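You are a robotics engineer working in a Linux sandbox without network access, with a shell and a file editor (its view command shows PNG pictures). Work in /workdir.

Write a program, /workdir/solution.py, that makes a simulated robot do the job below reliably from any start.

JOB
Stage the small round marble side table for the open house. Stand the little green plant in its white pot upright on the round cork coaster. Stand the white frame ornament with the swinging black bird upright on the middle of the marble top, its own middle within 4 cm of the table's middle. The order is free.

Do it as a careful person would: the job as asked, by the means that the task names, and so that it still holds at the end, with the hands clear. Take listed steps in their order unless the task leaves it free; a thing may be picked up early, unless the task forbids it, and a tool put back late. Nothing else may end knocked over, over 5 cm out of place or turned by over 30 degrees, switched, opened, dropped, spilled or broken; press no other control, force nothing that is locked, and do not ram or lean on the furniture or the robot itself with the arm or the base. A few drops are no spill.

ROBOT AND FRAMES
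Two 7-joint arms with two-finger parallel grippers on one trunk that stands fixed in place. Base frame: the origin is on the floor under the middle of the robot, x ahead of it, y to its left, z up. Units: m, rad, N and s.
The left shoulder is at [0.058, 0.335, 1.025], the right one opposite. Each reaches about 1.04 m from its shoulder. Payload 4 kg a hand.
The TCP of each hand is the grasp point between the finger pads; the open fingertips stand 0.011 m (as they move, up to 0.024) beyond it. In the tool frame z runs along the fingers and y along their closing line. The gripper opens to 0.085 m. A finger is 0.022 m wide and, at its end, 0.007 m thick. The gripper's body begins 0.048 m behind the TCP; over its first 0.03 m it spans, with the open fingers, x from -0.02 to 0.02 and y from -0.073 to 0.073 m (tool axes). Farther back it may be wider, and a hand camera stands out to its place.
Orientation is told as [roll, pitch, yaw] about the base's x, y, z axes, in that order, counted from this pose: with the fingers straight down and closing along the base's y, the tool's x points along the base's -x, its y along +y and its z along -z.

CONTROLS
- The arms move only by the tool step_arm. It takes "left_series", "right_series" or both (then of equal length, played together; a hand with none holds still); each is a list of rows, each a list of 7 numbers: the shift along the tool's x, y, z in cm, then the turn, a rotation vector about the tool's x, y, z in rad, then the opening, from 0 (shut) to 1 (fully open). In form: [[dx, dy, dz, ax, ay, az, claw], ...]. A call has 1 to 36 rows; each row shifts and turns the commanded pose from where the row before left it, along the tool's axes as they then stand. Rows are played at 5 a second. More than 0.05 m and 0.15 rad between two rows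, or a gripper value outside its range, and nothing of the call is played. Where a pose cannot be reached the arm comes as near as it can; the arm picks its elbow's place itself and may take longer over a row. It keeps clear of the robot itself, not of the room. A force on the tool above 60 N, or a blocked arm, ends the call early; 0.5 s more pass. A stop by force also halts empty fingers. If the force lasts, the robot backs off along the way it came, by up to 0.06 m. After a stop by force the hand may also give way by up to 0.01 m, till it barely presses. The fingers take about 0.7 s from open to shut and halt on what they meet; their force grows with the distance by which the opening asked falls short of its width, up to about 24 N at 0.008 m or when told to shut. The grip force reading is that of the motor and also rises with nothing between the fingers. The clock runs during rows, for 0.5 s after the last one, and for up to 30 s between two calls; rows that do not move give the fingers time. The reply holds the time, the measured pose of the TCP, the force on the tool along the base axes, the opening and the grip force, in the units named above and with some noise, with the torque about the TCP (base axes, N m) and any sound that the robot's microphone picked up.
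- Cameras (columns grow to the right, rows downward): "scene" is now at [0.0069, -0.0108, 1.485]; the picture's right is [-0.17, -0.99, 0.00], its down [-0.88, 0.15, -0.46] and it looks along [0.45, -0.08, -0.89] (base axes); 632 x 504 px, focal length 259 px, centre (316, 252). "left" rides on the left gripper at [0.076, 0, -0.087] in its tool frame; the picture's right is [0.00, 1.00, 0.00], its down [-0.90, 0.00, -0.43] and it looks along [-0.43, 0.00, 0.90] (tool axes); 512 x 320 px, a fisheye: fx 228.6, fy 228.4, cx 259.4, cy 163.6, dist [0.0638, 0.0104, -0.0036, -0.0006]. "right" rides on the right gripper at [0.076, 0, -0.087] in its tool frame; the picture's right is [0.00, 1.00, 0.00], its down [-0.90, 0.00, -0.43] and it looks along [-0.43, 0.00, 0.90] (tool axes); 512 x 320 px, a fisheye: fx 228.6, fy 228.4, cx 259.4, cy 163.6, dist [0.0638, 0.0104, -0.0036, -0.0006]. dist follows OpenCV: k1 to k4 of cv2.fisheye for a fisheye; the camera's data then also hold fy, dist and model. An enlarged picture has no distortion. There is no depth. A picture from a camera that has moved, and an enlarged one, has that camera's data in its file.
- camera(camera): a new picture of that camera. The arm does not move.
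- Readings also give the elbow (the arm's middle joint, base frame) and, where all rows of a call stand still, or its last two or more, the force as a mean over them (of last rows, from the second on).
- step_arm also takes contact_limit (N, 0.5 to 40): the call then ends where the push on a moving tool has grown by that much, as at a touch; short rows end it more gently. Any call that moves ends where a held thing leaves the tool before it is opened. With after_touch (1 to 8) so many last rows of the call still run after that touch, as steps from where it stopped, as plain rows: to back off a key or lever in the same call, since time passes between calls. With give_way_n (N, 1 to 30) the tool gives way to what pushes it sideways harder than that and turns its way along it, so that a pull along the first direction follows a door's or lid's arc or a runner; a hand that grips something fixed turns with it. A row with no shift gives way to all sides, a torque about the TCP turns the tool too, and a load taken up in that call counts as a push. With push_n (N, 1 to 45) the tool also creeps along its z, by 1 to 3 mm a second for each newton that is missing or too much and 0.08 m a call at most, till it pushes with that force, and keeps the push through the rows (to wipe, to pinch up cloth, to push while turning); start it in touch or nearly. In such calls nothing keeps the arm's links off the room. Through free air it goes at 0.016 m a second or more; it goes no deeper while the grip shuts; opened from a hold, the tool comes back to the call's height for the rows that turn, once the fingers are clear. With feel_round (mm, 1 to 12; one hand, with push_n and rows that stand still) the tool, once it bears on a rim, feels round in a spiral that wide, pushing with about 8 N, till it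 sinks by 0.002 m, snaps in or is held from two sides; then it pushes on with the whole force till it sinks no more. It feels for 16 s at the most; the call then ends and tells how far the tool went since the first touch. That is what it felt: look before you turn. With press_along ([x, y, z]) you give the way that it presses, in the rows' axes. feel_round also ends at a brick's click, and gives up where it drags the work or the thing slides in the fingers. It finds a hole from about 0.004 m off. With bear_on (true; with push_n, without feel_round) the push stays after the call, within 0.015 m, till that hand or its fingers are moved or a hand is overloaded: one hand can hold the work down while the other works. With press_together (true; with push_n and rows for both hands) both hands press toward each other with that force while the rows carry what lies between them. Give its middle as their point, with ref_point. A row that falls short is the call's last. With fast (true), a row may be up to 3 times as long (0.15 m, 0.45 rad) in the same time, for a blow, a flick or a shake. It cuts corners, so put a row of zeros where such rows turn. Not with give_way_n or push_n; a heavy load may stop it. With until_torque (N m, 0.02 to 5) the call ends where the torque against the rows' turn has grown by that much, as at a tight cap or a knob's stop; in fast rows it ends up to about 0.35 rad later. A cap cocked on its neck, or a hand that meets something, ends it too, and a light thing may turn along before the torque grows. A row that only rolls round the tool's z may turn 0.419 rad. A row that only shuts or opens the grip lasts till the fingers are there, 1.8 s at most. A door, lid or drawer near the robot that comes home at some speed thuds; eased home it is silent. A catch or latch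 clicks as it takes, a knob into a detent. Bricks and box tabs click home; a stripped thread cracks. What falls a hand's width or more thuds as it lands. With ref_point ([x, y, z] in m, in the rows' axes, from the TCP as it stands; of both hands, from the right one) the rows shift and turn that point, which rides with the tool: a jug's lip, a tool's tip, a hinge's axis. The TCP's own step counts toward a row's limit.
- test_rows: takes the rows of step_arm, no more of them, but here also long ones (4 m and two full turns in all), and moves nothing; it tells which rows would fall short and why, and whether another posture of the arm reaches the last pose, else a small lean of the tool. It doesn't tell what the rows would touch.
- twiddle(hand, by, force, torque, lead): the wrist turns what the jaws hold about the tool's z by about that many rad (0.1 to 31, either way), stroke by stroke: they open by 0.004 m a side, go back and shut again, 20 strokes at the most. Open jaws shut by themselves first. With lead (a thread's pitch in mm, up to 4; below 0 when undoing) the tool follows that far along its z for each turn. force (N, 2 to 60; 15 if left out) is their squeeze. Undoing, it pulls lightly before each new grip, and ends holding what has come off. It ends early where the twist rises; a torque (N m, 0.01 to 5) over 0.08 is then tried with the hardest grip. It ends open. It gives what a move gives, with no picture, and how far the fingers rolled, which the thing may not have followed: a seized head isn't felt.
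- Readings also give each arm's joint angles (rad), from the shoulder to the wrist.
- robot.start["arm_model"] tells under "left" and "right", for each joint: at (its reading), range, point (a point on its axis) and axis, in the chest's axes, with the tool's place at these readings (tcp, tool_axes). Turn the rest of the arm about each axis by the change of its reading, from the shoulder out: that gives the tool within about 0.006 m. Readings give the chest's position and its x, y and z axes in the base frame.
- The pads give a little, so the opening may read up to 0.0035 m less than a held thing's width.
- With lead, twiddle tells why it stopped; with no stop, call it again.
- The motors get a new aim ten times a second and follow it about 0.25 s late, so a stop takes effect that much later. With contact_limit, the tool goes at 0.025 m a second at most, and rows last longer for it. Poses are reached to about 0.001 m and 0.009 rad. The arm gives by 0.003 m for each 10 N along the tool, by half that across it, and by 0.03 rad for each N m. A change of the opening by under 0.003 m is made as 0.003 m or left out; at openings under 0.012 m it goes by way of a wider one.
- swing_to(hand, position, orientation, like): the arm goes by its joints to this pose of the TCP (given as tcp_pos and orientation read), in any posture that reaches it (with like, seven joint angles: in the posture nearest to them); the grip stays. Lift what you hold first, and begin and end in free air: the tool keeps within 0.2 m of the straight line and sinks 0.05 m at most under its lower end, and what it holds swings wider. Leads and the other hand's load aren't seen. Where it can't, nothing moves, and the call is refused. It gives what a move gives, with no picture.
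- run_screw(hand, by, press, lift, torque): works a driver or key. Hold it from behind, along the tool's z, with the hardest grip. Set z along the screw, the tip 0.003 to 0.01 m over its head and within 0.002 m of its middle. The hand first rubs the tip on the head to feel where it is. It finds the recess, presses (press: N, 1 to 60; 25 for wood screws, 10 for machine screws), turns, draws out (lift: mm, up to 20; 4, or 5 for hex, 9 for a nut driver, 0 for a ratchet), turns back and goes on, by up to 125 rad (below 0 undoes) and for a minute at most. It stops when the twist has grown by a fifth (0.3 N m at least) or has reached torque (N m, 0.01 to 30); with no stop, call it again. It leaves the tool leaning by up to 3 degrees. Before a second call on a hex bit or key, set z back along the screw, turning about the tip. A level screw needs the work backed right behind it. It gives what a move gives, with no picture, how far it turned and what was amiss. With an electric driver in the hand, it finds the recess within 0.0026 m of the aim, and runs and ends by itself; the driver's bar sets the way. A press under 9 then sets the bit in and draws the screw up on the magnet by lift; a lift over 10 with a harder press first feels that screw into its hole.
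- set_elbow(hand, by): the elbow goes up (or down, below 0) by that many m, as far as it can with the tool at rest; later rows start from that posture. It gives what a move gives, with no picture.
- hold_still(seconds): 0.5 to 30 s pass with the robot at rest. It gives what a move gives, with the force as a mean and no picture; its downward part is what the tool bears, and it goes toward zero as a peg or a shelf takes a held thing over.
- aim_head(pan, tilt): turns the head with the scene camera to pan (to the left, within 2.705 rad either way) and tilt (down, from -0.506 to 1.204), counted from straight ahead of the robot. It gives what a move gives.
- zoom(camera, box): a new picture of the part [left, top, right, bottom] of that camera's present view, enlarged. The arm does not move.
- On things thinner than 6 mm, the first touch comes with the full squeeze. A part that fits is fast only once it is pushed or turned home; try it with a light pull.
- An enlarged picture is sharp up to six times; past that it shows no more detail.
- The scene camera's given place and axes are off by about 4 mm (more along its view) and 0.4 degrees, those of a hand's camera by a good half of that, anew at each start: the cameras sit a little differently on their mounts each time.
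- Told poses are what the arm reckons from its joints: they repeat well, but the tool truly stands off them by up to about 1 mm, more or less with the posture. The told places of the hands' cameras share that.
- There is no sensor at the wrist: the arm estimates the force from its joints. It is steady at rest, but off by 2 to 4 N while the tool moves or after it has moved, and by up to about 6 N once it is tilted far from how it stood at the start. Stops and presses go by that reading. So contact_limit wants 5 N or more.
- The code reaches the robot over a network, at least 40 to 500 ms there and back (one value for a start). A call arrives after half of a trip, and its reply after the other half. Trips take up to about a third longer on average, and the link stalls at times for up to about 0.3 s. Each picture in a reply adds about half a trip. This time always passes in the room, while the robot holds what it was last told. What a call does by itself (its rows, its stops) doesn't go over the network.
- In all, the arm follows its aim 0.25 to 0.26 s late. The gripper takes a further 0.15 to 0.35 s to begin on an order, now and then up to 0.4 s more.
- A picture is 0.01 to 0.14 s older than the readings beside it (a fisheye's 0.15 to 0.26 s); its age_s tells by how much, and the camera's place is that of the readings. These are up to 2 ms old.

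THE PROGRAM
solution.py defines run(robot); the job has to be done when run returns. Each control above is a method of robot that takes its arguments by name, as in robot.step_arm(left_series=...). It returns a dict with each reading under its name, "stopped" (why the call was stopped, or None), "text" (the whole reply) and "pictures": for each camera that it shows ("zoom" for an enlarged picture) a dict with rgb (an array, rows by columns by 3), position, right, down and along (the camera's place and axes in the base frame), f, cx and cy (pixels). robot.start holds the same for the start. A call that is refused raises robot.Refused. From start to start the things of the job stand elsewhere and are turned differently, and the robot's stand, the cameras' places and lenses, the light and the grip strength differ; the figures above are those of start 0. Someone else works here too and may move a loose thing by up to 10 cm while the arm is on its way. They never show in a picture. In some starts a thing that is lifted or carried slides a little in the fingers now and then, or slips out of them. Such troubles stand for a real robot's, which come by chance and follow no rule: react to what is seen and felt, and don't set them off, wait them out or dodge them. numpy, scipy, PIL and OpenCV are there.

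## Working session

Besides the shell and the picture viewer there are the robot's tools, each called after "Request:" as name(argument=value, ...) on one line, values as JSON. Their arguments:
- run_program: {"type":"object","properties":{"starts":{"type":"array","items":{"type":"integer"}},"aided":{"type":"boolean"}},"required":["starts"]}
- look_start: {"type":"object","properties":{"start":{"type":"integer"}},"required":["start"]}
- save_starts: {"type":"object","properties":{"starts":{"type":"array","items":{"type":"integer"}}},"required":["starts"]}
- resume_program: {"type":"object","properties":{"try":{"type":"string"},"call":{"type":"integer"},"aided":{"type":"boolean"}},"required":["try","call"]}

Start 0 reads:
time_s: 0.0
left_tcp_pos: [0.3961, 0.2341, 0.8851]
left_orientation: [0.0, 0.0, 0.0]
left_contact_force: [0.0, 0.0, 0.0]
left_wrist_torque: [0.0, 0.0, 0.0]
left_gripper_width: 0.0851
left_grasp_force: 0.0
left_joint angles: [-0.316, 0.443, -0.785, 2.044, 0.426, 0.82, 2.423]
left_elbow: [0.2248, 0.3912, 1.4069]
right_tcp_pos: [0.6017, -0.1767, 0.8626]
right_orientation: [0.0, 0.0, -0.002]
right_contact_force: [0.0, 0.0, 0.0]
right_wrist_torque: [0.0, 0.0, 0.0]
right_gripper_width: 0.0851
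right_grasp_force: 0.1
right_joint angles: [-0.073, 0.876, -0.691, 1.314, 0.565, 1.148, 2.471]
right_elbow: [0.379, -0.3599, 1.2981]
chest position: [0.0, -0.0, 1.0249]
chest axes: [[1.0, 0.0, 0.0], [0.0, 1.0, 0.0], [0.0, 0.0, 1.0]]
head pan, tilt: [-0.171, 1.098]
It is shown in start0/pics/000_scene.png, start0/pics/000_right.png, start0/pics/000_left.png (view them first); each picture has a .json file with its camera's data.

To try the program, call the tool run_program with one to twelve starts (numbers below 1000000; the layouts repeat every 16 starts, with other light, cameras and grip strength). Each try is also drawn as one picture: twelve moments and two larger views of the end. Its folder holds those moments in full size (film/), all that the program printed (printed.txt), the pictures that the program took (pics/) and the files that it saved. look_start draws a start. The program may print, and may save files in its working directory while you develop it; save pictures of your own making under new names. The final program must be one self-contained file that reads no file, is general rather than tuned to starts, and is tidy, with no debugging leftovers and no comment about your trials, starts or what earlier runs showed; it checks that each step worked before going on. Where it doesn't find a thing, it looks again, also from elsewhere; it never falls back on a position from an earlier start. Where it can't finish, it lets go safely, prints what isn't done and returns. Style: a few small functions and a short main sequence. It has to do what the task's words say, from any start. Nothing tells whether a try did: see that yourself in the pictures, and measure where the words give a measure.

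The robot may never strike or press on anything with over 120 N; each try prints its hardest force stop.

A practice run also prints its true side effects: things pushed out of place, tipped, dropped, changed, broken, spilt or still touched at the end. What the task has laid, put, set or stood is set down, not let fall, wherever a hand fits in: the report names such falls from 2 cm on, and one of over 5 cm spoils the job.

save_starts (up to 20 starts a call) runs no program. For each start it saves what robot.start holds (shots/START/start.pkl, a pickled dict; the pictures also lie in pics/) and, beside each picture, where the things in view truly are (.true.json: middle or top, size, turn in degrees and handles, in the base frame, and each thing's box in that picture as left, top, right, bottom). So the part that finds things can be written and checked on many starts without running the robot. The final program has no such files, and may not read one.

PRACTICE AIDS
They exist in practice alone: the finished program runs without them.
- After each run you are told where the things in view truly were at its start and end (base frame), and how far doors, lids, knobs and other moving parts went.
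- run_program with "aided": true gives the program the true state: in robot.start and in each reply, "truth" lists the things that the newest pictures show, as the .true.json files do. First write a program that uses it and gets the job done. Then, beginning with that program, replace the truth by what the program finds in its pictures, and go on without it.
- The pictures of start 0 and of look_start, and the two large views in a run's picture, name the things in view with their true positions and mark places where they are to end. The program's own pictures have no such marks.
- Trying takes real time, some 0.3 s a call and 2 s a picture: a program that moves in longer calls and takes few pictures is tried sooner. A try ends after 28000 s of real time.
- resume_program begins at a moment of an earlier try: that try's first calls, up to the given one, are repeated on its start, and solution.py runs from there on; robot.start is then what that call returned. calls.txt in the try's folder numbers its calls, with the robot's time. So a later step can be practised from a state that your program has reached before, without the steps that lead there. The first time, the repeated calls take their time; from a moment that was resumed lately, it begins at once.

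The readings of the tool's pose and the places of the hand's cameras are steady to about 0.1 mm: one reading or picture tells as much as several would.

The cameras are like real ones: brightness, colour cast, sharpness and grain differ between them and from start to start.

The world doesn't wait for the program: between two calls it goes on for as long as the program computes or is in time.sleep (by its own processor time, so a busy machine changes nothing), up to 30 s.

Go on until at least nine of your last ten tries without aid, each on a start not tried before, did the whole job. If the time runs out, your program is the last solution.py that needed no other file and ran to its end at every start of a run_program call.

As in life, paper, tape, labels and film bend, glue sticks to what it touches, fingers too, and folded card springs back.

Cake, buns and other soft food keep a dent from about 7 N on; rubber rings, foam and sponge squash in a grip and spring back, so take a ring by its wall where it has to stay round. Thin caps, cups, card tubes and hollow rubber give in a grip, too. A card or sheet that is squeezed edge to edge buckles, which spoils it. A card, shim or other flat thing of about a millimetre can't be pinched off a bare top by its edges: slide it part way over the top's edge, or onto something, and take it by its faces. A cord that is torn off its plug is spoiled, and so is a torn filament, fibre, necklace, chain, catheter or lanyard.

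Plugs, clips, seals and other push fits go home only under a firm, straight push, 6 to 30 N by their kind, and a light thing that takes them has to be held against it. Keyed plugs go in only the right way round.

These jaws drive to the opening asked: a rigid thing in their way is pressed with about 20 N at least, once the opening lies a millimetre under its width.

```bash
cd /workdir; ls -laR . | head -50; cat start0/pics/*.json; nproc; free -g; python3 -V; pip list 2>/dev/null
```

```text
.:
total 16
drwxr-xr-x  4 agent agent 4096 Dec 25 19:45 .
drwxr-xr-x 22 root  root  4096 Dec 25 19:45 ..
drwxr-xr-x  2 agent agent 4096 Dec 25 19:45 pics
drwxr-xr-x  3 agent agent 4096 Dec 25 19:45 start0

./pics:
total 8
drwxr-xr-x 2 agent agent 4096 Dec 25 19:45 .
drwxr-xr-x 4 agent agent 4096 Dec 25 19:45 ..

./start0:
total 12
drwxr-xr-x 3 agent agent 4096 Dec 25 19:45 .
drwxr-xr-x 4 agent agent 4096 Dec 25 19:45 ..
drwxr-xr-x 2 agent agent 4096 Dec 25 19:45 pics

./start0/pics:
total 972
drwxr-xr-x 2 agent agent   4096 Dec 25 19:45 .
drwxr-xr-x 3 agent agent   4096 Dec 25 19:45 ..
-rw-r--r-- 1 agent agent    272 Jan  1  1970 000_left.json
-rw-r--r-- 1 agent agent 252384 Jan  1  1970 000_left.png
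-rw-r--r-- 1 agent agent    269 Jan  1  1970 000_right.json
-rw-r--r-- 1 agent agent 227404 Jan  1  1970 000_right.png
-rw-r--r-- 1 agent agent    198 Jan  1  1970 000_scene.json
-rw-r--r-- 1 agent agent 487631 Jan  1  1970 000_scene.png
{"position": [0.3201, 0.2343, 0.9714], "right": [-0.0002, 1.0, 0.0003], "down": [0.9028, 0.0001, 0.4301], "along": [0.4301, 0.0004, -0.9028], "f": 228.6, "cx": 259.4, "cy": 163.6, "fy": 228.4, "dist": [0.0638, 0.0104, -0.0036, -0.0006], "model": "fisheye", "age_s": 0.228}{"position": [0.526, -0.1778, 0.9494], "right": [0.0006, 1.0, 0.0013], "down": [0.9029, -0.001, 0.43], "along": [0.4301, 0.0009, -0.9029], "f": 228.6, "cx": 259.4, "cy": 163.6, "fy": 228.4, "dist": [0.0638, 0.0104, -0.0036, -0.0006], "model": "fisheye", "age_s": 0.176}{"position": [0.0069, -0.0108, 1.485], "right": [-0.1703, -0.9854, 0.0], "down": [-0.8772, 0.1516, -0.4555], "along": [0.4488, -0.0776, -0.8902], "f": 259.4, "cx": 316.0, "cy": 252.0, "age_s": 0.04}2
               total        used        free      shared  buff/cache   available
Mem:               3           0           3           0           0           3
Swap:              0           0           0
Python 3.13.15
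```

View /workdir/start0/pics/000_scene.png

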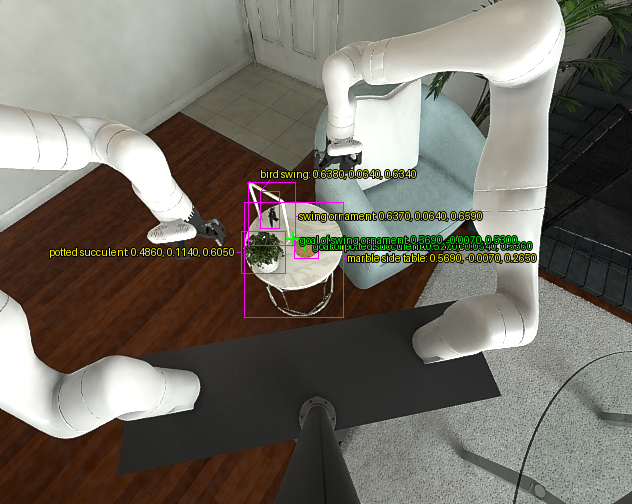

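View /workdir/start0/pics/000_right.png

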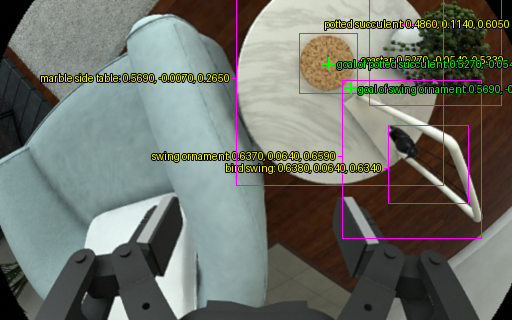

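View /workdir/start0/pics/000_left.png

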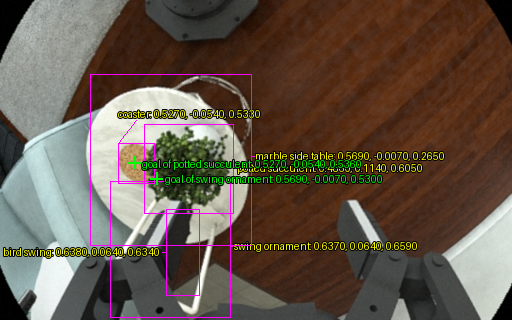

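Request:
save_starts(starts=[0,1,2,3,4,5,6,7,8,9,10,11,12,13,14,15])

```text
shots/0: start.pkl, pics/000_scene.true.json, pics/000_right.true.json, pics/000_left.true.json
shots/1: start.pkl, pics/000_scene.true.json, pics/000_right.true.json, pics/000_left.true.json
shots/2: start.pkl, pics/000_scene.true.json, pics/000_right.true.json, pics/000_left.true.json
shots/3: start.pkl, pics/000_scene.true.json, pics/000_right.true.json, pics/000_left.true.json
shots/4: start.pkl, pics/000_scene.true.json, pics/000_right.true.json, pics/000_left.true.json
shots/5: start.pkl, pics/000_scene.true.json, pics/000_right.true.json, pics/000_left.true.json
shots/6: start.pkl, pics/000_scene.true.json, pics/000_right.true.json, pics/000_left.true.json
shots/7: start.pkl, pics/000_scene.true.json, pics/000_right.true.json, pics/000_left.true.json
shots/8: start.pkl, pics/000_scene.true.json, pics/000_right.true.json, pics/000_left.true.json
shots/9: start.pkl, pics/000_scene.true.json, pics/000_right.true.json, pics/000_left.true.json
shots/10: start.pkl, pics/000_scene.true.json, pics/000_right.true.json, pics/000_left.true.json
shots/11: start.pkl, pics/000_scene.true.json, pics/000_right.true.json, pics/000_left.true.json
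shots/12: start.pkl, pics/000_scene.true.json, pics/000_right.true.json, pics/000_left.true.json
shots/13: start.pkl, pics/000_scene.true.json, pics/000_right.true.json, pics/000_left.true.json
shots/14: start.pkl, pics/000_scene.true.json, pics/000_right.true.json, pics/000_left.true.json
shots/15: start.pkl, pics/000_scene.true.json, pics/000_right.true.json, pics/000_left.true.json
```

Request:
look_start(start=1)

```text
time_s: 0.0
left_tcp_pos: [0.5929, 0.2036, 0.8709]
left_orientation: [0.0, 0.0, 0.0]
left_contact_force: [0.0, 0.0, 0.0]
left_wrist_torque: [0.0, 0.0, 0.0]
left_gripper_width: 0.0852
left_grasp_force: 0.2
left_joint angles: [-0.129, 0.833, -0.688, 1.368, 0.546, 1.133, 2.513]
left_elbow: [0.3651, 0.376, 1.311]
right_tcp_pos: [0.5753, -0.2895, 0.8937]
right_orientation: [0.0, 0.0, 0.0]
right_contact_force: [0.0, 0.0, 0.0]
right_wrist_torque: [0.0, 0.0, 0.0]
right_gripper_width: 0.0852
right_grasp_force: 0.0
right_joint angles: [-0.414, 0.822, -0.916, 1.461, 0.675, 1.194, 2.541]
right_elbow: [0.3358, -0.4601, 1.3151]
chest position: [-0.0, 0.0001, 1.0248]
chest axes: [[1.0, 0.0, 0.0], [0.0, 1.0, 0.0], [0.0, 0.0, 1.0]]
head pan, tilt: [-0.136, 0.934]
pictures: runs/002_start1/pics/000_scene.png, runs/002_start1/pics/000_right.png, runs/002_start1/pics/000_left.png
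```

View /workdir/runs/002_start1/pics/000_scene.png

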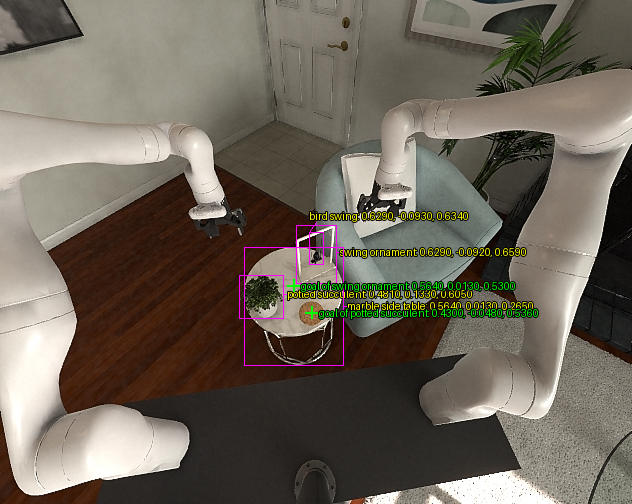

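```bash
cd /workdir; cat > tab.py <<'E'
import json,pickle,sys,numpy as np
for s in map(int,sys.argv[1:]):
    th={}
    for c in ['scene','left','right']:
        for t in json.load(open(f'shots/{s}/pics/000_{c}.true.json'))['things']:
            if 'centre' in t: th.setdefault(t['name'],t)
    st=pickle.load(open(f'shots/{s}/start.pkl','rb'))
    T=np.array(th['marble side table']['centre'][:2])
    o=f"{s:3d} T {T} {th['marble side table']['size']} {th['marble side table']['yaw']}"
    for n in ['potted succulent','coaster','swing ornament']:
        t=th[n]; d=np.array(t['centre'][:2])-T
        o+=f"\n     {n:18s} d={d.round(3)} r={np.hypot(*d):.3f} yaw={t['yaw']} size={t['size']} z={t['foot_top_z']}"
    print(o); print('     ',list(th), st['left_tcp_pos'],st['right_tcp_pos'],st['head pan, tilt'])
E
python3 tab.py $(seq 0 15)
python3 -c "
from PIL import Image
import json,numpy as np
W=Image.new('RGB',(1600,1600))
for s in range(16):
    im=Image.open(f'shots/{s}/pics/000_scene.png')
    t=[t for t in json.load(open(f'shots/{s}/pics/000_scene.true.json'))['things'] if t['name']=='marble side table' and 'box' in t][0]['box']
    cx,cy=(t[0]+t[2])//2,t[1]+35
    W.paste(im.crop((cx-80,cy-80,cx+80,cy+80)).resize((400,400),Image.LANCZOS),(s%4*400,s//4*400))
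W.save('m.png')"
```

```text
  0 T [ 0.569 -0.007] [0.42, 0.42, 0.53] -45.0
     potted succulent   d=[-0.083  0.121] r=0.147 yaw=-45.0 size=[0.136, 0.134, 0.15] z=[0.53, 0.68]
     coaster            d=[-0.042 -0.047] r=0.063 yaw=35.0 size=[0.1, 0.1, 0.006] z=[0.53, 0.536]
     swing ornament     d=[0.068 0.071] r=0.098 yaw=46.0 size=[0.17, 0.064, 0.257] z=[0.53, 0.787]
      ['potted succulent', 'swing ornament', 'bird swing', 'coaster', 'marble side table'] [0.3961, 0.2341, 0.8851] [0.6017, -0.1767, 0.8626] [-0.171, 1.098]Traceback (most recent call last):
  File "/workdir/tab.py", line 11, in <module>
    t=th[n]; d=np.array(t['centre'][:2])-T
      ~~^^^
KeyError: 'coaster'
Traceback (most recent call last):
  File "<string>", line 7, in <module>
    t=[t for t in json.load(open(f'shots/{s}/pics/000_scene.true.json'))['things'] if t['name']=='marble side table' and 'box' in t][0]['box']
      ~~~~~~~~~~~~~~~~~~~~~~~~~~~~~~~~~~~~~~~~~~~~~~~~~~~~~~~~~~~~~~~~~~~~~~~~~~~~~~~~~~~~~~~~~~~~~~~~~~~~~~~~~~~~~~~~~~~~~~~~~~~~~~^^^
IndexError: list index out of range
```

View /workdir/m.png

```text
The path /workdir/m.png does not exist. Please provide a valid path.
```

```bash
cd /workdir; cat shots/1/pics/*.true.json; for s in $(seq 0 15); do python3 -c "
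import json
for c in ['scene','left','right']:
    print($s,c,[(t['name'],'C' if 'centre' in t else 'T') for t in json.load(open(f'shots/$s/pics/000_{c}.true.json'))['things']])"; done
```

```text
{"time_s": 0.0, "things": [{"name": "potted succulent", "centre": [0.481, 0.133, 0.605], "size": [0.136, 0.134, 0.15], "yaw": -45.0, "tilt": 0, "foot_top_z": [0.53, 0.68], "box": [141, -26, 264, 88]}, {"name": "coaster", "top": [0.43, -0.048, 0.536], "size": [0.08, 0.08], "yaw": -45.0}, {"name": "swing ornament", "centre": [0.629, -0.092, 0.659], "size": [0.17, 0.064, 0.257], "yaw": -69.0, "tilt": 0, "foot_top_z": [0.53, 0.787], "box": [8, 93, 161, 210]}, {"name": "marble side table", "top": [0.564, 0.013, 0.53], "size": [0.29, 0.29], "yaw": -45.0}, {"name": "bird swing", "centre": [0.629, -0.093, 0.634], "moves": "turns", "axis": [0.35, -0.94, 0.0], "pivot": [0.629, -0.092, 0.78], "now": -1.9, "shut_open": [-70.0, 70.0], "box": [73, 125, 116, 149]}, {"name": "marble side table", "centre": [0.564, 0.013, 0.265], "size": [0.42, 0.42, 0.53], "yaw": -45.0, "tilt": 0, "foot_top_z": [0.0, 0.53], "box": [71, -28, 270, 184]}]}{"time_s": 0.0, "things": [{"name": "potted succulent", "centre": [0.481, 0.133, 0.605], "size": [0.136, 0.134, 0.15], "yaw": -45.0, "tilt": 0, "foot_top_z": [0.53, 0.68], "box": [416, 10, 524, 119]}, {"name": "coaster", "top": [0.43, -0.048, 0.536], "size": [0.08, 0.08], "yaw": -45.0}, {"name": "swing ornament", "centre": [0.629, -0.092, 0.659], "size": [0.17, 0.064, 0.257], "yaw": -69.0, "tilt": 0, "foot_top_z": [0.53, 0.787], "box": [310, 98, 468, 215]}, {"name": "marble side table", "top": [0.564, 0.013, 0.53], "size": [0.29, 0.29], "yaw": -45.0}, {"name": "bird swing", "centre": [0.629, -0.093, 0.634], "moves": "turns", "axis": [0.35, -0.94, 0.0], "pivot":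 [0.629, -0.092, 0.78], "now": -1.9, "shut_open": [-70.0, 70.0], "box": [354, 130, 436, 196]}, {"name": "marble side table", "centre": [0.564, 0.013, 0.265], "size": [0.42, 0.42, 0.53], "yaw": -45.0, "tilt": 0, "foot_top_z": [0.0, 0.53], "box": [281, -16, 471, 186]}]}{"time_s": 0.0, "things": [{"name": "potted succulent", "centre": [0.481, 0.133, 0.605], "size": [0.136, 0.134, 0.15], "yaw": -45.0, "tilt": 0, "foot_top_z": [0.53, 0.68], "box": [239, 275, 283, 318]}, {"name": "coaster", "top": [0.43, -0.048, 0.536], "size": [0.08, 0.08], "yaw": -45.0}, {"name": "swing ornament", "centre": [0.629, -0.092, 0.659], "size": [0.17, 0.064, 0.257], "yaw": -69.0, "tilt": 0, "foot_top_z": [0.53, 0.787], "box": [296, 225, 336, 283]}, {"name": "marble side table", "top": [0.564, 0.013, 0.53], "size": [0.29, 0.29], "yaw": -45.0}, {"name": "bird swing", "centre": [0.629, -0.093, 0.634], "moves": "turns", "axis": [0.35, -0.94, 0.0], "pivot": [0.629, -0.092, 0.78], "now": -1.9, "shut_open": [-70.0, 70.0], "box": [309, 232, 323, 264]}, {"name": "marble side table", "centre": [0.564, 0.013, 0.265], "size": [0.42, 0.42, 0.53], "yaw": -45.0, "tilt": 0, "foot_top_z": [0.0, 0.53], "box": [244, 247, 343, 365]}]}0 scene [('potted succulent', 'C'), ('coaster', 'T'), ('swing ornament', 'C'), ('marble side table', 'T'), ('bird swing', 'C'), ('coaster', 'C'), ('marble side table', 'C')]
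0 left [('potted succulent', 'C'), ('coaster', 'T'), ('swing ornament', 'C'), ('marble side table', 'T'), ('bird swing', 'C'), ('coaster', 'C'), ('marble side table', 'C')]
0 right [('potted succulent', 'C'), ('coaster', 'T'), ('swing ornament', 'C'), ('marble side table', 'T'), ('bird swing', 'C'), ('coaster', 'C'), ('marble side table', 'C')]
1 scene [('potted succulent', 'C'), ('coaster', 'T'), ('swing ornament', 'C'), ('marble side table', 'T'), ('bird swing', 'C'), ('marble side table', 'C')]
1 left [('potted succulent', 'C'), ('coaster', 'T'), ('swing ornament', 'C'), ('marble side table', 'T'), ('bird swing', 'C'), ('marble side table', 'C')]
1 right [('potted succulent', 'C'), ('coaster', 'T'), ('swing ornament', 'C'), ('marble side table', 'T'), ('bird swing', 'C'), ('marble side table', 'C')]
2 scene [('potted succulent', 'C'), ('coaster', 'T'), ('swing ornament', 'C'), ('marble side table', 'T'), ('bird swing', 'C'), ('coaster', 'C'), ('marble side table', 'C')]
2 left [('potted succulent', 'C'), ('coaster', 'T'), ('swing ornament', 'C'), ('marble side table', 'T'), ('bird swing', 'C'), ('coaster', 'C'), ('marble side table', 'C')]
2 right [('potted succulent', 'C'), ('coaster', 'T'), ('swing ornament', 'C'), ('marble side table', 'T'), ('bird swing', 'C'), ('coaster', 'C'), ('marble side table', 'C')]
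3 scene [('potted succulent', 'C'), ('coaster', 'T'), ('swing ornament', 'C'), ('marble side table', 'T'), ('bird swing', 'C'), ('coaster', 'C'), ('marble side table', 'C')]
3 left [('potted succulent', 'C'), ('coaster', 'T'), ('swing ornament', 'C'), ('marble side table', 'T'), ('bird swing', 'C'), ('coaster', 'C'), ('marble side table', 'C')]
3 right [('potted succulent', 'C'), ('coaster', 'T'), ('swing ornament', 'C'), ('marble side table', 'T'), ('bird swing', 'C'), ('coaster', 'C'), ('marble side table', 'C')]
4 scene [('potted succulent', 'C'), ('coaster', 'T'), ('swing ornament', 'C'), ('marble side table', 'T'), ('bird swing', 'C'), ('coaster', 'C')]
4 left [('potted succulent', 'C'), ('coaster', 'T'), ('swing ornament', 'C'), ('marble side table', 'T'), ('bird swing', 'C'), ('coaster', 'C')]
4 right [('potted succulent', 'C'), ('coaster', 'T'), ('swing ornament', 'C'), ('marble side table', 'T'), ('bird swing', 'C'), ('coaster', 'C')]
5 scene [('potted succulent', 'C'), ('coaster', 'T'), ('swing ornament', 'C'), ('marble side table', 'T'), ('coaster', 'C'), ('bird swing', 'C'), ('marble side table', 'C')]
5 left [('potted succulent', 'C'), ('coaster', 'T'), ('swing ornament', 'C'), ('marble side table', 'T'), ('coaster', 'C'), ('bird swing', 'C'), ('marble side table', 'C')]
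5 right [('potted succulent', 'C'), ('coaster', 'T'), ('swing ornament', 'C'), ('marble side table', 'T'), ('coaster', 'C'), ('bird swing', 'C'), ('marble side table', 'C')]
6 scene [('potted succulent', 'C'), ('coaster', 'T'), ('swing ornament', 'C'), ('marble side table', 'T'), ('coaster', 'C'), ('bird swing', 'C')]
6 left [('potted succulent', 'C'), ('coaster', 'T'), ('swing ornament', 'C'), ('marble side table', 'T'), ('coaster', 'C'), ('bird swing', 'C')]
6 right [('potted succulent', 'C'), ('coaster', 'T'), ('swing ornament', 'C'), ('marble side table', 'T'), ('coaster', 'C'), ('bird swing', 'C')]
7 scene [('potted succulent', 'C'), ('coaster', 'T'), ('swing ornament', 'C'), ('marble side table', 'T'), ('coaster', 'C'), ('bird swing', 'C')]
7 left [('potted succulent', 'C'), ('coaster', 'T'), ('swing ornament', 'C'), ('marble side table', 'T'), ('coaster', 'C'), ('bird swing', 'C')]
7 right [('potted succulent', 'C'), ('coaster', 'T'), ('swing ornament', 'C'), ('marble side table', 'T'), ('coaster', 'C'), ('bird swing', 'C')]
8 scene [('potted succulent', 'C'), ('coaster', 'T'), ('swing ornament', 'C'), ('marble side table', 'T'), ('coaster', 'C'), ('bird swing', 'C'), ('marble side table', 'C')]
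8 left [('potted succulent', 'C'), ('coaster', 'T'), ('swing ornament', 'C'), ('marble side table', 'T'), ('coaster', 'C'), ('bird swing', 'C'), ('marble side table', 'C')]
8 right [('potted succulent', 'C'), ('coaster', 'T'), ('swing ornament', 'C'), ('marble side table', 'T'), ('coaster', 'C'), ('bird swing', 'C'), ('marble side table', 'C')]
9 scene [('potted succulent', 'C'), ('coaster', 'T'), ('swing ornament', 'C'), ('marble side table', 'T'), ('bird swing', 'C'), ('coaster', 'C')]
9 left [('potted succulent', 'C'), ('coaster', 'T'), ('swing ornament', 'C'), ('marble side table', 'T'), ('bird swing', 'C'), ('coaster', 'C')]
9 right [('potted succulent', 'C'), ('coaster', 'T'), ('swing ornament', 'C'), ('marble side table', 'T'), ('bird swing', 'C'), ('coaster', 'C')]
10 scene [('potted succulent', 'C'), ('coaster', 'T'), ('swing ornament', 'C'), ('marble side table', 'T'), ('bird swing', 'C'), ('coaster', 'C'), ('marble side table', 'C')]
10 left [('potted succulent', 'C'), ('coaster', 'T'), ('swing ornament', 'C'), ('marble side table', 'T'), ('bird swing', 'C'), ('coaster', 'C'), ('marble side table', 'C')]
10 right [('potted succulent', 'C'), ('coaster', 'T'), ('swing ornament', 'C'), ('marble side table', 'T'), ('bird swing', 'C'), ('coaster', 'C'), ('marble side table', 'C')]
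11 scene [('potted succulent', 'C'), ('coaster', 'T'), ('swing ornament', 'C'), ('marble side table', 'T'), ('bird swing', 'C'), ('coaster', 'C'), ('marble side table', 'C')]
11 left [('potted succulent', 'C'), ('coaster', 'T'), ('swing ornament', 'C'), ('marble side table', 'T'), ('bird swing', 'C'), ('coaster', 'C'), ('marble side table', 'C')]
11 right [('potted succulent', 'C'), ('coaster', 'T'), ('swing ornament', 'C'), ('marble side table', 'T'), ('bird swing', 'C'), ('coaster', 'C'), ('marble side table', 'C')]
12 scene [('potted succulent', 'C'), ('coaster', 'T'), ('swing ornament', 'C'), ('marble side table', 'T'), ('bird swing', 'C'), ('coaster', 'C'), ('marble side table', 'C')]
12 left [('potted succulent', 'C'), ('coaster', 'T'), ('swing ornament', 'C'), ('marble side table', 'T'), ('bird swing', 'C'), ('coaster', 'C'), ('marble side table', 'C')]
12 right [('potted succulent', 'C'), ('coaster', 'T'), ('swing ornament', 'C'), ('marble side table', 'T'), ('bird swing', 'C'), ('coaster', 'C'), ('marble side table', 'C')]
13 scene [('potted succulent', 'C'), ('coaster', 'T'), ('swing ornament', 'C'), ('marble side table', 'T'), ('coaster', 'C'), ('bird swing', 'C')]
13 left [('potted succulent', 'C'), ('coaster', 'T'), ('swing ornament', 'C'), ('marble side table', 'T'), ('coaster', 'C'), ('bird swing', 'C')]
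13 right [('potted succulent', 'C'), ('coaster', 'T'), ('swing ornament', 'C'), ('marble side table', 'T'), ('coaster', 'C'), ('bird swing', 'C')]
14 scene [('potted succulent', 'C'), ('coaster', 'T'), ('swing ornament', 'C'), ('marble side table', 'T'), ('bird swing', 'C'), ('coaster', 'C'), ('marble side table', 'C')]
14 left [('potted succulent', 'C'), ('coaster', 'T'), ('swing ornament', 'C'), ('marble side table', 'T'), ('bird swing', 'C'), ('coaster', 'C'), ('marble side table', 'C')]
14 right [('potted succulent', 'C'), ('coaster', 'T'), ('swing ornament', 'C'), ('marble side table', 'T'), ('bird swing', 'C'), ('coaster', 'C'), ('marble side table', 'C')]
15 scene [('potted succulent', 'C'), ('coaster', 'T'), ('swing ornament', 'C'), ('marble side table', 'T'), ('bird swing', 'C'), ('coaster', 'C'), ('marble side table', 'C')]
15 left [('potted succulent', 'C'), ('coaster', 'T'), ('swing ornament', 'C'), ('marble side table', 'T'), ('bird swing', 'C'), ('coaster', 'C'), ('marble side table', 'C')]
15 right [('potted succulent', 'C'), ('coaster', 'T'), ('swing ornament', 'C'), ('marble side table', 'T'), ('bird swing', 'C'), ('coaster', 'C'), ('marble side table', 'C')]
```

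```bash
cd /workdir; cat > tru.py <<'E'
import json,pickle,numpy as np
def parse(things):
    o={}
    for t in things:
        n=t['name']
        if n=='marble side table' and 'top' in t: o['table']=np.array(t['top'])
        if n=='coaster' and 'top' in t: o['coaster']=np.array(t['top'])
        if n=='potted succulent': o['plant']=np.array(t['centre']); o['plant_t']=t
        if n=='swing ornament': o['orn']=np.array(t['centre']); o['orn_t']=t
    return o
def truth(s):
    return parse(json.load(open(f'shots/{s}/pics/000_scene.true.json'))['things'])
def start(s): return pickle.load(open(f'shots/{s}/start.pkl','rb'))
E
cat > tab.py <<'E'
import sys
from tru import *
for s in map(int,sys.argv[1:]):
    t=truth(s); st=start(s); T=t['table']
    f=lambda k:(t[k]-T)[:2]
    print(s,'T',T,'| P',f('plant').round(3),'%.3f'%np.hypot(*f('plant')),t['plant_t']['yaw'],t['plant_t']['size'],'| C',f('coaster').round(3),'%.3f'%np.hypot(*f('coaster')),'| O',f('orn').round(3),'%.3f'%np.hypot(*f('orn')),t['orn_t']['yaw'],t['orn_t']['size'], 'PC %.3f'%np.hypot(*(f('plant')-f('coaster'))))
E
python3 tab.py $(seq 0 15)
python3 -c "
from PIL import Image
from tru import *
W=Image.new('RGB',(1600,1600))
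for s in range(16):
    im=Image.open(f'shots/{s}/pics/000_scene.png'); p=start(s)['pictures']['scene']
    d=truth(s)['table']-p['position']; z=d@p['along']
    cx,cy=int(p['cx']+p['f']*d@p['right']/z),int(p['cy']+p['f']*d@p['down']/z)-10
    W.paste(im.crop((cx-80,cy-80,cx+80,cy+80)).resize((400,400),Image.LANCZOS),(s%4*400,s//4*400))
W.save('m.png')"
```

```text
0 T [ 0.569 -0.007  0.53 ] | P [-0.083  0.121] 0.147 -45.0 [0.136, 0.134, 0.15] | C [-0.042 -0.047] 0.063 | O [0.068 0.071] 0.098 46.0 [0.17, 0.064, 0.257] PC 0.173
1 T [0.564 0.013 0.53 ] | P [-0.083  0.12 ] 0.146 -45.0 [0.136, 0.134, 0.15] | C [-0.134 -0.061] 0.147 | O [ 0.065 -0.105] 0.123 -69.0 [0.17, 0.064, 0.257] PC 0.188
2 T [0.532 0.045 0.53 ] | P [-0.057  0.071] 0.091 36.0 [0.136, 0.134, 0.15] | C [-0.116 -0.094] 0.149 | O [ 0.086 -0.12 ] 0.148 -149.0 [0.17, 0.064, 0.257] PC 0.175
3 T [0.754 0.172 0.53 ] | P [-0.036  0.059] 0.069 155.0 [0.136, 0.134, 0.15] | C [-0.095 -0.111] 0.146 | O [ 0.124 -0.034] 0.129 36.0 [0.17, 0.064, 0.257] PC 0.180
4 T [ 0.681 -0.033  0.53 ] | P [0.056 0.083] 0.100 48.0 [0.136, 0.134, 0.15] | C [-0.045 -0.042] 0.062 | O [ 0.124 -0.048] 0.133 -143.0 [0.17, 0.064, 0.257] PC 0.161
5 T [0.654 0.142 0.53 ] | P [0.011 0.1  ] 0.101 128.0 [0.136, 0.134, 0.15] | C [-0.087 -0.04 ] 0.096 | O [0.128 0.001] 0.128 41.0 [0.17, 0.064, 0.257] PC 0.171
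6 T [0.678 0.166 0.53 ] | P [-0.033  0.099] 0.104 -144.0 [0.136, 0.134, 0.15] | C [-0.042 -0.135] 0.141 | O [ 0.124 -0.009] 0.124 147.0 [0.17, 0.064, 0.257] PC 0.234
7 T [0.605 0.043 0.53 ] | P [-0.008  0.068] 0.068 -16.0 [0.136, 0.134, 0.15] | C [-0.082 -0.115] 0.141 | O [ 0.123 -0.057] 0.136 -127.0 [0.17, 0.064, 0.257] PC 0.197
8 T [ 0.53  -0.009  0.53 ] | P [-0.083  0.12 ] 0.146 -45.0 [0.136, 0.134, 0.15] | C [-0.036 -0.11 ] 0.116 | O [0.094 0.014] 0.095 54.0 [0.17, 0.064, 0.257] PC 0.235
9 T [0.579 0.069 0.53 ] | P [-0.078  0.089] 0.118 44.0 [0.136, 0.134, 0.15] | C [-0.1   -0.118] 0.155 | O [0.043 0.013] 0.045 64.0 [0.17, 0.064, 0.257] PC 0.208
10 T [ 0.546 -0.082  0.53 ] | P [-0.083  0.12 ] 0.146 -45.0 [0.136, 0.134, 0.15] | C [-0.105 -0.086] 0.136 | O [ 0.063 -0.006] 0.063 -34.0 [0.17, 0.064, 0.257] PC 0.207
11 T [0.613 0.105 0.53 ] | P [-0.051  0.097] 0.110 73.0 [0.136, 0.134, 0.15] | C [-0.134 -0.06 ] 0.147 | O [ 0.04  -0.085] 0.094 -138.0 [0.17, 0.064, 0.257] PC 0.178
12 T [ 0.542 -0.016  0.53 ] | P [-0.083  0.12 ] 0.146 -45.0 [0.136, 0.134, 0.15] | C [-0.059 -0.143] 0.155 | O [0.088 0.039] 0.096 34.0 [0.17, 0.064, 0.257] PC 0.264
13 T [ 0.753 -0.034  0.53 ] | P [-0.049  0.096] 0.108 -172.0 [0.136, 0.134, 0.15] | C [-0.134 -0.061] 0.147 | O [ 0.014 -0.082] 0.083 -137.0 [0.17, 0.064, 0.257] PC 0.179
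14 T [0.495 0.026 0.53 ] | P [0.039 0.067] 0.078 42.0 [0.136, 0.134, 0.15] | C [-0.07  -0.144] 0.160 | O [ 0.137 -0.104] 0.172 48.0 [0.17, 0.064, 0.257] PC 0.237
15 T [0.585 0.002 0.53 ] | P [0.006 0.042] 0.042 -149.0 [0.136, 0.134, 0.15] | C [-0.105 -0.109] 0.151 | O [ 0.099 -0.067] 0.120 45.0 [0.17, 0.064, 0.257] PC 0.187
```

View /workdir/m.png

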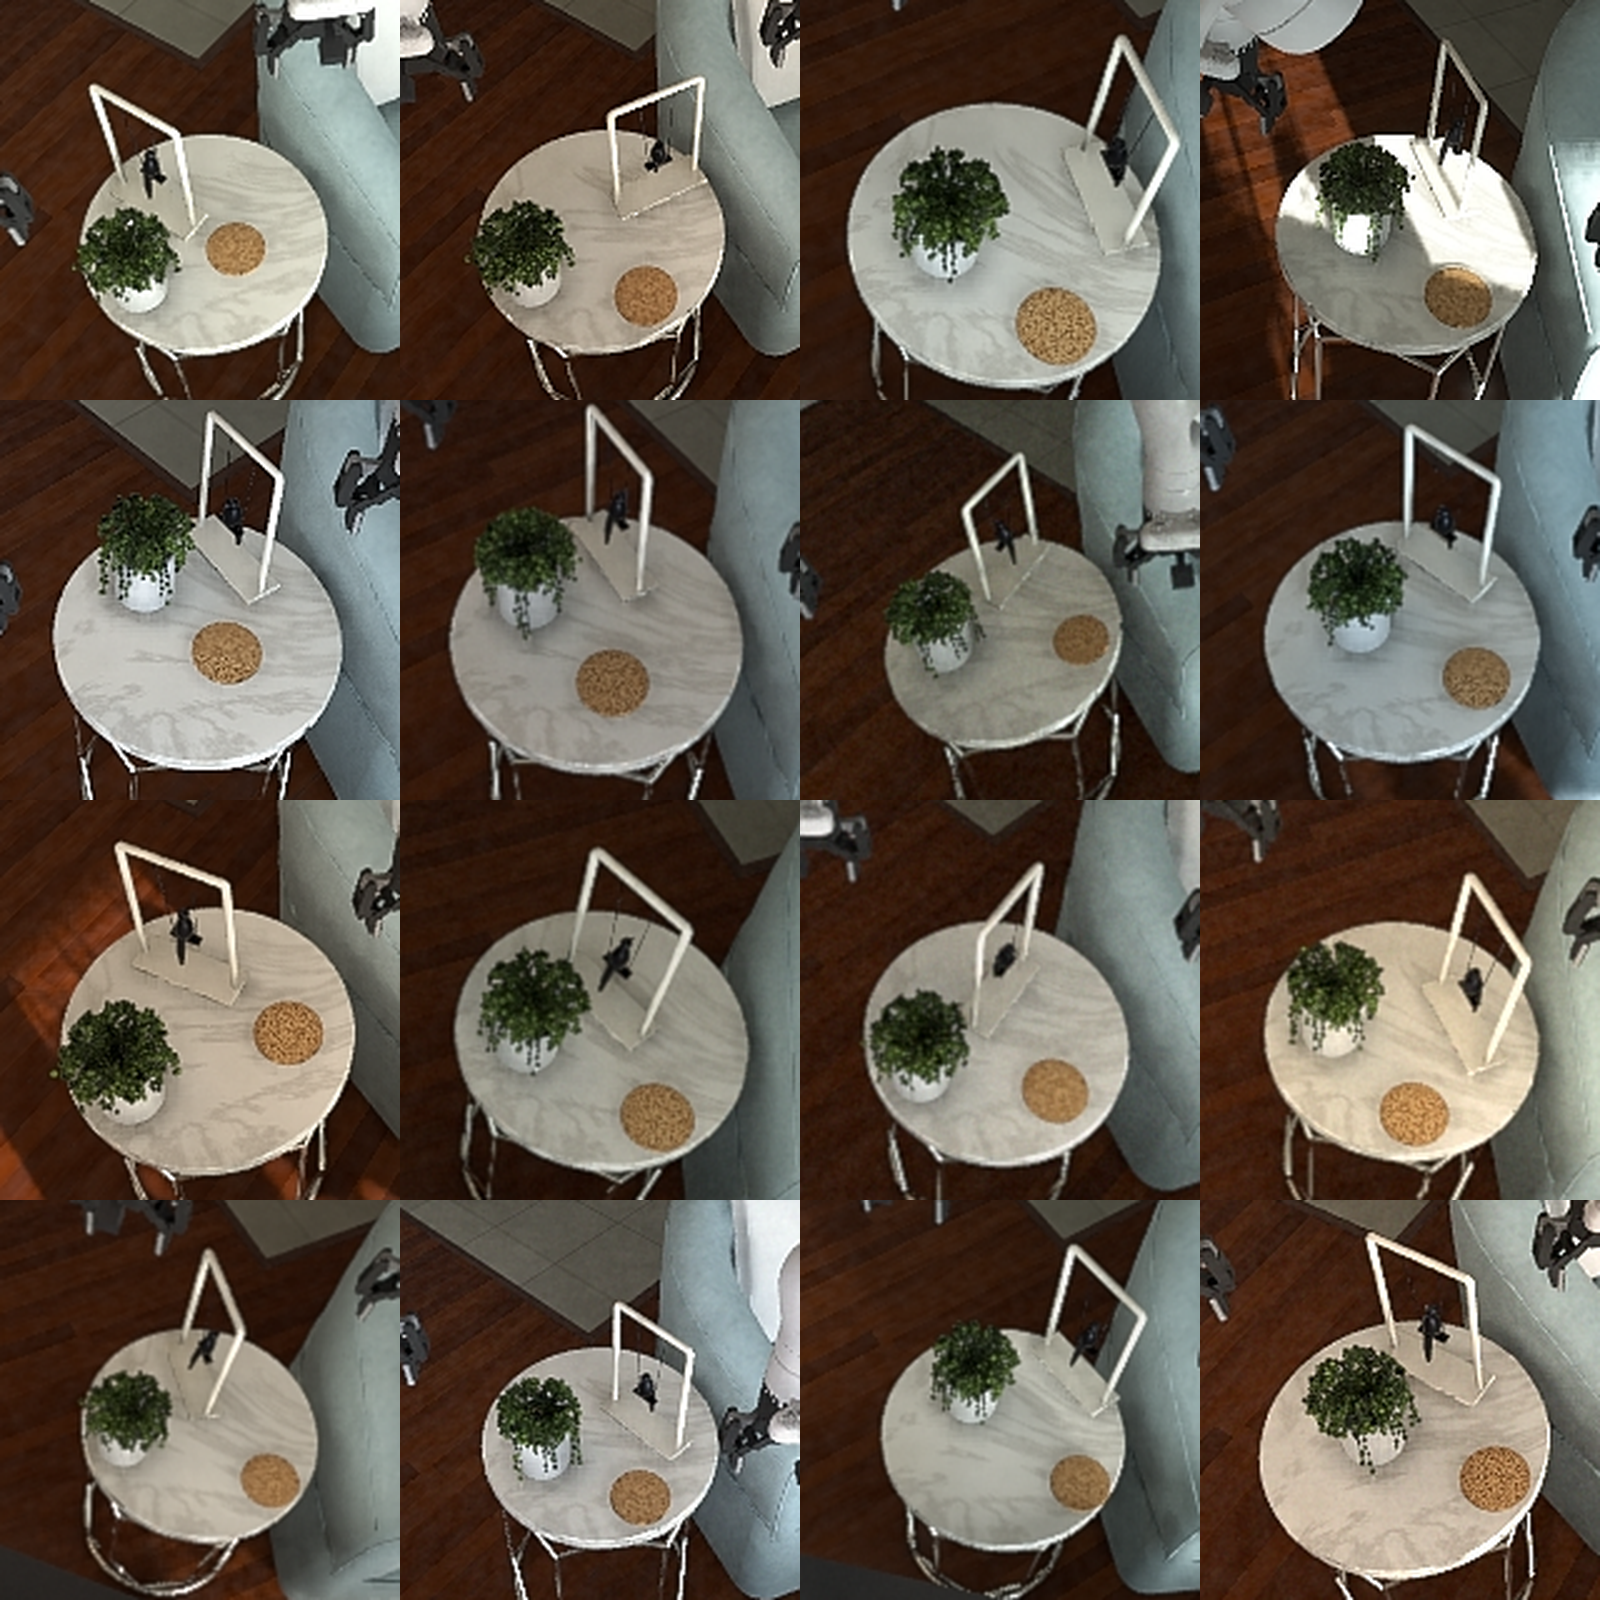

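```bash
cd /workdir; cat > lib.py <<'E'
import numpy as np, cv2, pickle
from scipy.spatial.transform import Rotation as Rot
R0=np.diag([-1.,1,-1])
def rot_of(rpy): return Rot.from_euler('xyz',rpy).as_matrix()@R0
def rpy_of(R): return Rot.from_matrix(R@R0).as_euler('xyz')
def pose(r,h): return np.array(r[h+'_tcp_pos']),rot_of(r[h+'_orientation'])
def rows_to(p,R,p1,R1,claw,step=0.04,turn=0.13):
    rv=Rot.from_matrix(R.T@R1).as_rotvec()
    n=max(1,int(np.ceil(max(np.linalg.norm(p1-p)/step,np.linalg.norm(rv)/turn))))
    rows=[]
    for i in range(n):
        Ri=R@Rot.from_rotvec(rv*i/n).as_matrix()
        rows.append([*map(float,100*Ri.T@(p1-p)/n),*map(float,rv/n),claw])
    return rows
def frame(z,x):
    z=np.array(z,float);z/=np.linalg.norm(z);x=np.array(x,float);x=x-z*(x@z);x/=np.linalg.norm(x)
    return np.column_stack([x,np.cross(z,x),z])
def parse(things):
    o={}
    for t in things:
        n=t['name']
        if n=='marble side table' and 'top' in t: o['table']=np.array(t['top'])
        if n=='coaster' and 'top' in t: o['coaster']=np.array(t['top'])
        if n=='potted succulent': o['plant']=np.array(t['centre']); o['plant_t']=t
        if n=='swing ornament': o['orn']=np.array(t['centre']); o['orn_t']=t
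    return o
def proj(p,X):
    d=np.asarray(X)-p['position']; x,y,z=d@p['right'],d@p['down'],d@p['along']
    if p.get('model')=='fisheye':
        r=np.hypot(x,y); th=np.arctan2(r,z); k=p['dist']; td=th*(1+k[0]*th**2+k[1]*th**4+k[2]*th**6+k[3]*th**8)
        return np.stack([p['cx']+p['f']*td*x/r,p['cy']+p['fy']*td*y/r],-1)
    return np.stack([p['cx']+p['f']*x/z,p['cy']+p['f']*y/z],-1)
E
cat lib.py > solution.py; cat >> solution.py <<'E'
def run(robot):
    r=robot.start; t=parse(r['truth']['things'] if isinstance(r['truth'],dict) else r['truth']); print(t)
    sc=r['pictures']['scene']
    for c,w in [(t['table']+[0,0,.06],80),(t['plant'],45)]:
        u,v=proj(sc,c); z=robot.zoom(camera='scene',box=[int(u-w*1.25),int(v-w),int(u+w*1.25),int(v+w)])
        print({k:(v if k!='rgb' else v.shape) for k,v in z['pictures']['zoom'].items()}, z['text'])
    def go(h,p1,R1):
        nonlocal r
        p,R=pose(r,h); rows=rows_to(p,R,np.array(p1),R1,1)
        print(robot.test_rows(**{h+'_series':rows})['text'])
        r=robot.step_arm(**{h+'_series':rows}); print(r['text'], list(r['pictures']))
    P=t['plant']
    for az,el,dist in [(-90,15,.17),(-60,0,.17)]:
        a,e=np.radians([az,el]); d=np.array([np.cos(a)*np.cos(e),np.sin(a)*np.cos(e),-np.sin(e)])
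        R=frame(d,[0,0,1]); p=np.array([P[0],P[1],0.58])-d*dist
        if az==-90: go('left',p+[0,.05,.25],R)
        go('left',p,R)
        pic=robot.camera(camera='left')['pictures']['left']; u,v=proj(pic,P)
        z=robot.zoom(camera='left',box=[int(u-100),int(v-80),int(u+100),int(v+80)])
        print({k:(v if k!='rgb' else v.shape) for k,v in z['pictures']['zoom'].items()}, z['text'])
E
```

```text
(no output)
```

Request:
run_program(starts=[0], aided=true)

```text
start 0: the program ran to its end; ended at 10 s after 12 calls; force stops 0; side effects: none; picture: runs/003_start0/film.png
truly, at the start (base frame, m): potted succulent middle [0.486, 0.114, 0.605], turned -45.0 degrees; coaster top [0.527, -0.054, 0.536], turned 35.0 degrees; swing ornament middle [0.637, 0.064, 0.659], turned 46.0 degrees; marble side table top [0.569, -0.007, 0.53], turned -45.0 degrees; bird swing middle [0.638, 0.064, 0.634], turned to -1.9 degrees (shut -70.0, open 70.0); coaster middle [0.527, -0.054, 0.533], turned 35.0 degrees; marble side table middle [0.569, -0.007, 0.265], turned -45.0 degrees
truly, at the end (base frame, m): potted succulent middle [0.486, 0.114, 0.605], turned -45.0 degrees; coaster top [0.527, -0.054, 0.536], turned 35.0 degrees; swing ornament middle [0.637, 0.064, 0.659], turned 46.0 degrees; marble side table top [0.569, -0.007, 0.53], turned -45.0 degrees; bird swing middle [0.638, 0.064, 0.634], turned to -1.9 degrees (shut -70.0, open 70.0); marble side table middle [0.569, -0.007, 0.265], turned -45.0 degrees; coaster middle [0.527, -0.054, 0.533], turned 35.0 degrees
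truly, parts that move: bird swing turns from -70 (shut) to 70 (open) degrees: -1.9 at the start, -1.9 to -1.9 on the way, -1.9 at the end
s z of: [1.92, -5.934]
chest position: [0.0, -0.0, 1.0249]
chest axes: [[1.0, 0.0, 0.0], [0.0, 1.0, 0.0], [0.0, 0.0, 1.0]]
head pan, tilt: [-0.171, 1.098] []
every row is in reach
time_s: 6.8
left_tcp_pos: [0.4869, 0.2774, 0.6238]
left_orientation: [-0.002, 1.312, 1.569]
left_contact_force: [3.2, -0.7, 0.0]
left_wrist_torque: [-0.27, -0.49, 0.04]
left_gripper_width: 0.0851
left_grasp_force: 0.0
left_joint angles: [-0.867, 1.73, -0.586, 1.285, -0.36, 1.122, 2.55]
left_elbow: [0.3238, 0.6511, 0.9612]
right_tcp_pos: [0.6017, -0.1767, 0.8627]
right_orientation: [0.0, 0.0, -0.002]
right_contact_force: [0.4, -1.2, 0.7]
right_wrist_torque: [0.22, 0.02, -0.01]
right_gripper_width: 0.0851
right_grasp_force: 0.0
right_joint angles: [-0.073, 0.874, -0.691, 1.314, 0.565, 1.148, 2.471]
right_elbow: [0.379, -0.3599, 1.2981]
left joints allow a turn about the tool's z of: [1.222, -6.109]
chest position: [0.0, -0.0, 1.0249]
chest axes: [[1.0, 0.0, 0.0], [0.0, 1.0, 0.0], [0.0, 0.0, 1.0]]
head pan, tilt: [-0.171, 1.098] []
{'position': array([0.4864, 0.3421, 0.7189]), 'right': array([-1.    , -0.0042,  0.002 ]), 'down': array([-0.0042,  0.6502, -0.7598]), 'along': array([ 0.0019, -0.7598, -0.6502]), 'f': 498.5, 'cx': 254.1, 'cy': 404.0, 'age_s': 0.204, 'rgb': (512, 512, 3)} 2.18 times; it has an f, cx and cy of its own
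every row is in reach
time_s: 9.3
left_tcp_pos: [0.4011, 0.2609, 0.5804]
left_orientation: [-1.725, 1.571, 0.38]
left_contact_force: [3.0, -0.7, -0.6]
left_wrist_torque: [-0.31, -0.73, -0.06]
left_gripper_width: 0.0851
left_grasp_force: 0.2
left_joint angles: [-1.456, 2.124, -0.534, 1.578, -0.429, 0.833, 2.972]
left_elbow: [0.095, 0.6882, 0.8059]
right_tcp_pos: [0.6016, -0.1765, 0.8627]
right_orientation: [0.0, 0.0, 0.0]
right_contact_force: [-0.7, -1.7, 1.9]
right_wrist_torque: [0.26, -0.09, 0.03]
right_gripper_width: 0.0851
right_grasp_force: 0.0
right_joint angles: [-0.073, 0.876, -0.691, 1.314, 0.565, 1.148, 2.471]
right_elbow: [0.379, -0.3599, 1.2981]
left joints allow a turn about the tool's z of: [0.349, -6.283]
chest position: [-0.0001, -0.0, 1.0249]
chest axes: [[1.0, 0.0, 0.0001], [0.0, 1.0, 0.0], [-0.0001, 0.0, 1.0]]
head pan, tilt: [-0.171, 1.098] []
{'position': array([0.3565, 0.3357, 0.6554]), 'right': array([-0.8618, -0.5072, -0.0021]), 'down': array([-0.2174,  0.3731, -0.902 ]), 'along': array([ 0.4582, -0.7768, -0.4318]), 'f': 496.9, 'cx': 254.1, 'cy': 409.0, 'age_s': 0.206, 'rgb': (512, 512, 3)} 2.17 times; it has an f, cx and cy of its own
```

```bash
cd /workdir; ls -R runs/003_start0; cat runs/003_start0/calls.txt; head -c 1800 runs/003_start0/printed.txt; python3 -c "
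from PIL import Image
import glob
fs=sorted(glob.glob('runs/003_start0/pics/*zoom*.png'))
W=Image.new('RGB',(1280,1030))
for i,f in enumerate(fs): im=Image.open(f); print(im.size); W.paste(im,(i%2*640,i//2*515))
W.save('m.png')"
```

```text
runs/003_start0:
calls.txt
film
film.png
pics
printed.txt
solution.py

runs/003_start0/film:
00_0s.png
01_0s.png
02_0s.png
03_7s.png
04_7s.png
05_7s.png
06_7s.png
07_7s.png
08_7s.png
09_10s.png
10_10s.png
11_10s.png

runs/003_start0/pics:
000_left.json
000_left.png
000_right.json
000_right.png
000_scene.json
000_scene.png
001_zoom.json
001_zoom.png
002_zoom.json
002_zoom.png
008_left.json
008_left.png
009_zoom.json
009_zoom.png
012_left.json
012_left.png
013_zoom.json
013_zoom.png
1 0.1 s zoom
2 0.4 s zoom
3 0.7 s test_rows
4 4.5 s step_arm
5 4.7 s test_rows
6 6.8 s step_arm
7 7.0 s camera
8 7.2 s zoom
9 7.5 s test_rows
10 9.3 s step_arm
11 9.5 s camera
12 9.7 s zoom
{'plant': array([0.486, 0.114, 0.605]), 'plant_t': {'name': 'potted succulent', 'centre': [0.486, 0.114, 0.605], 'size': [0.136, 0.134, 0.15], 'yaw': -45.0, 'tilt': 0, 'foot_top_z': [0.53, 0.68]}, 'coaster': array([ 0.527, -0.054,  0.536]), 'orn': array([0.637, 0.064, 0.659]), 'orn_t': {'name': 'swing ornament', 'centre': [0.637, 0.064, 0.659], 'size': [0.17, 0.064, 0.257], 'yaw': 46.0, 'tilt': 0, 'foot_top_z': [0.53, 0.787]}, 'table': array([ 0.569, -0.007,  0.53 ])}
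{'position': array([ 0.0069, -0.0108,  1.485 ]), 'right': array([-0.1703, -0.9854,  0.    ]), 'down': array([-0.8772,  0.1516, -0.4555]), 'along': array([ 0.4488, -0.0776, -0.8902]), 'f': 817.0, 'cx': 394.8, 'cy': 318.1, 'age_s': 0.016, 'rgb': (504, 632, 3)} 3.15 times; it has an f, cx and cy of its own
{'position': array([ 0.0069, -0.0108,  1.485 ]), 'right': array([-0.1703, -0.9854,  0.    ]), 'down': array([-0.8772,  0.1516, -0.4555]), 'along': array([ 0.4488, -0.0776, -0.8902]), 'f': 1452.4, 'cx': 618.4, 'cy': 257.6, 'age_s': 0.018, 'rgb': (504, 632, 3)} 5.60 times; it has an f, cx and cy of its own
every row is in reach
time_s: 4.5
left_tcp_pos: [0.4853, 0.3285, 0.8743]
left_orientation: [0.002, 1.309, 1.567]
left_contact_force: [2.2, -1.9, -1.6]
left_wrist_torque: [-0.37, -0.56, 0.21]
left_gripper_width: 0.0851
left_grasp_force: 0.0
left_joint angles: [-1.009, 1.223, -0.71, 1.552, -0.443, 1.278, 2.321]
left_elbow: [0.264, 0.6671, 1.172]
right_tcp_pos: [0.6017, -0.1768, 0.8626]
right_orientation: [0.0, 0.0, -0.002]
right_contact_force: [-0.9, -1.3, 0.8]
right_wrist_torque: [0.2, -0.14, -0.05]
right_gripper_width: 0.0851
right_grasp_force: 0.1
right_joint angles: [-0.073, 0.876, -0.691, 1.314, 0.565, 1.148, 2.471]
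right_elbow: [0.379, -0.3599, 1.2981]
left joints allow a turn about the tool's z of: [1.(632, 504)
(632, 504)
(512, 512)
(512, 512)
```

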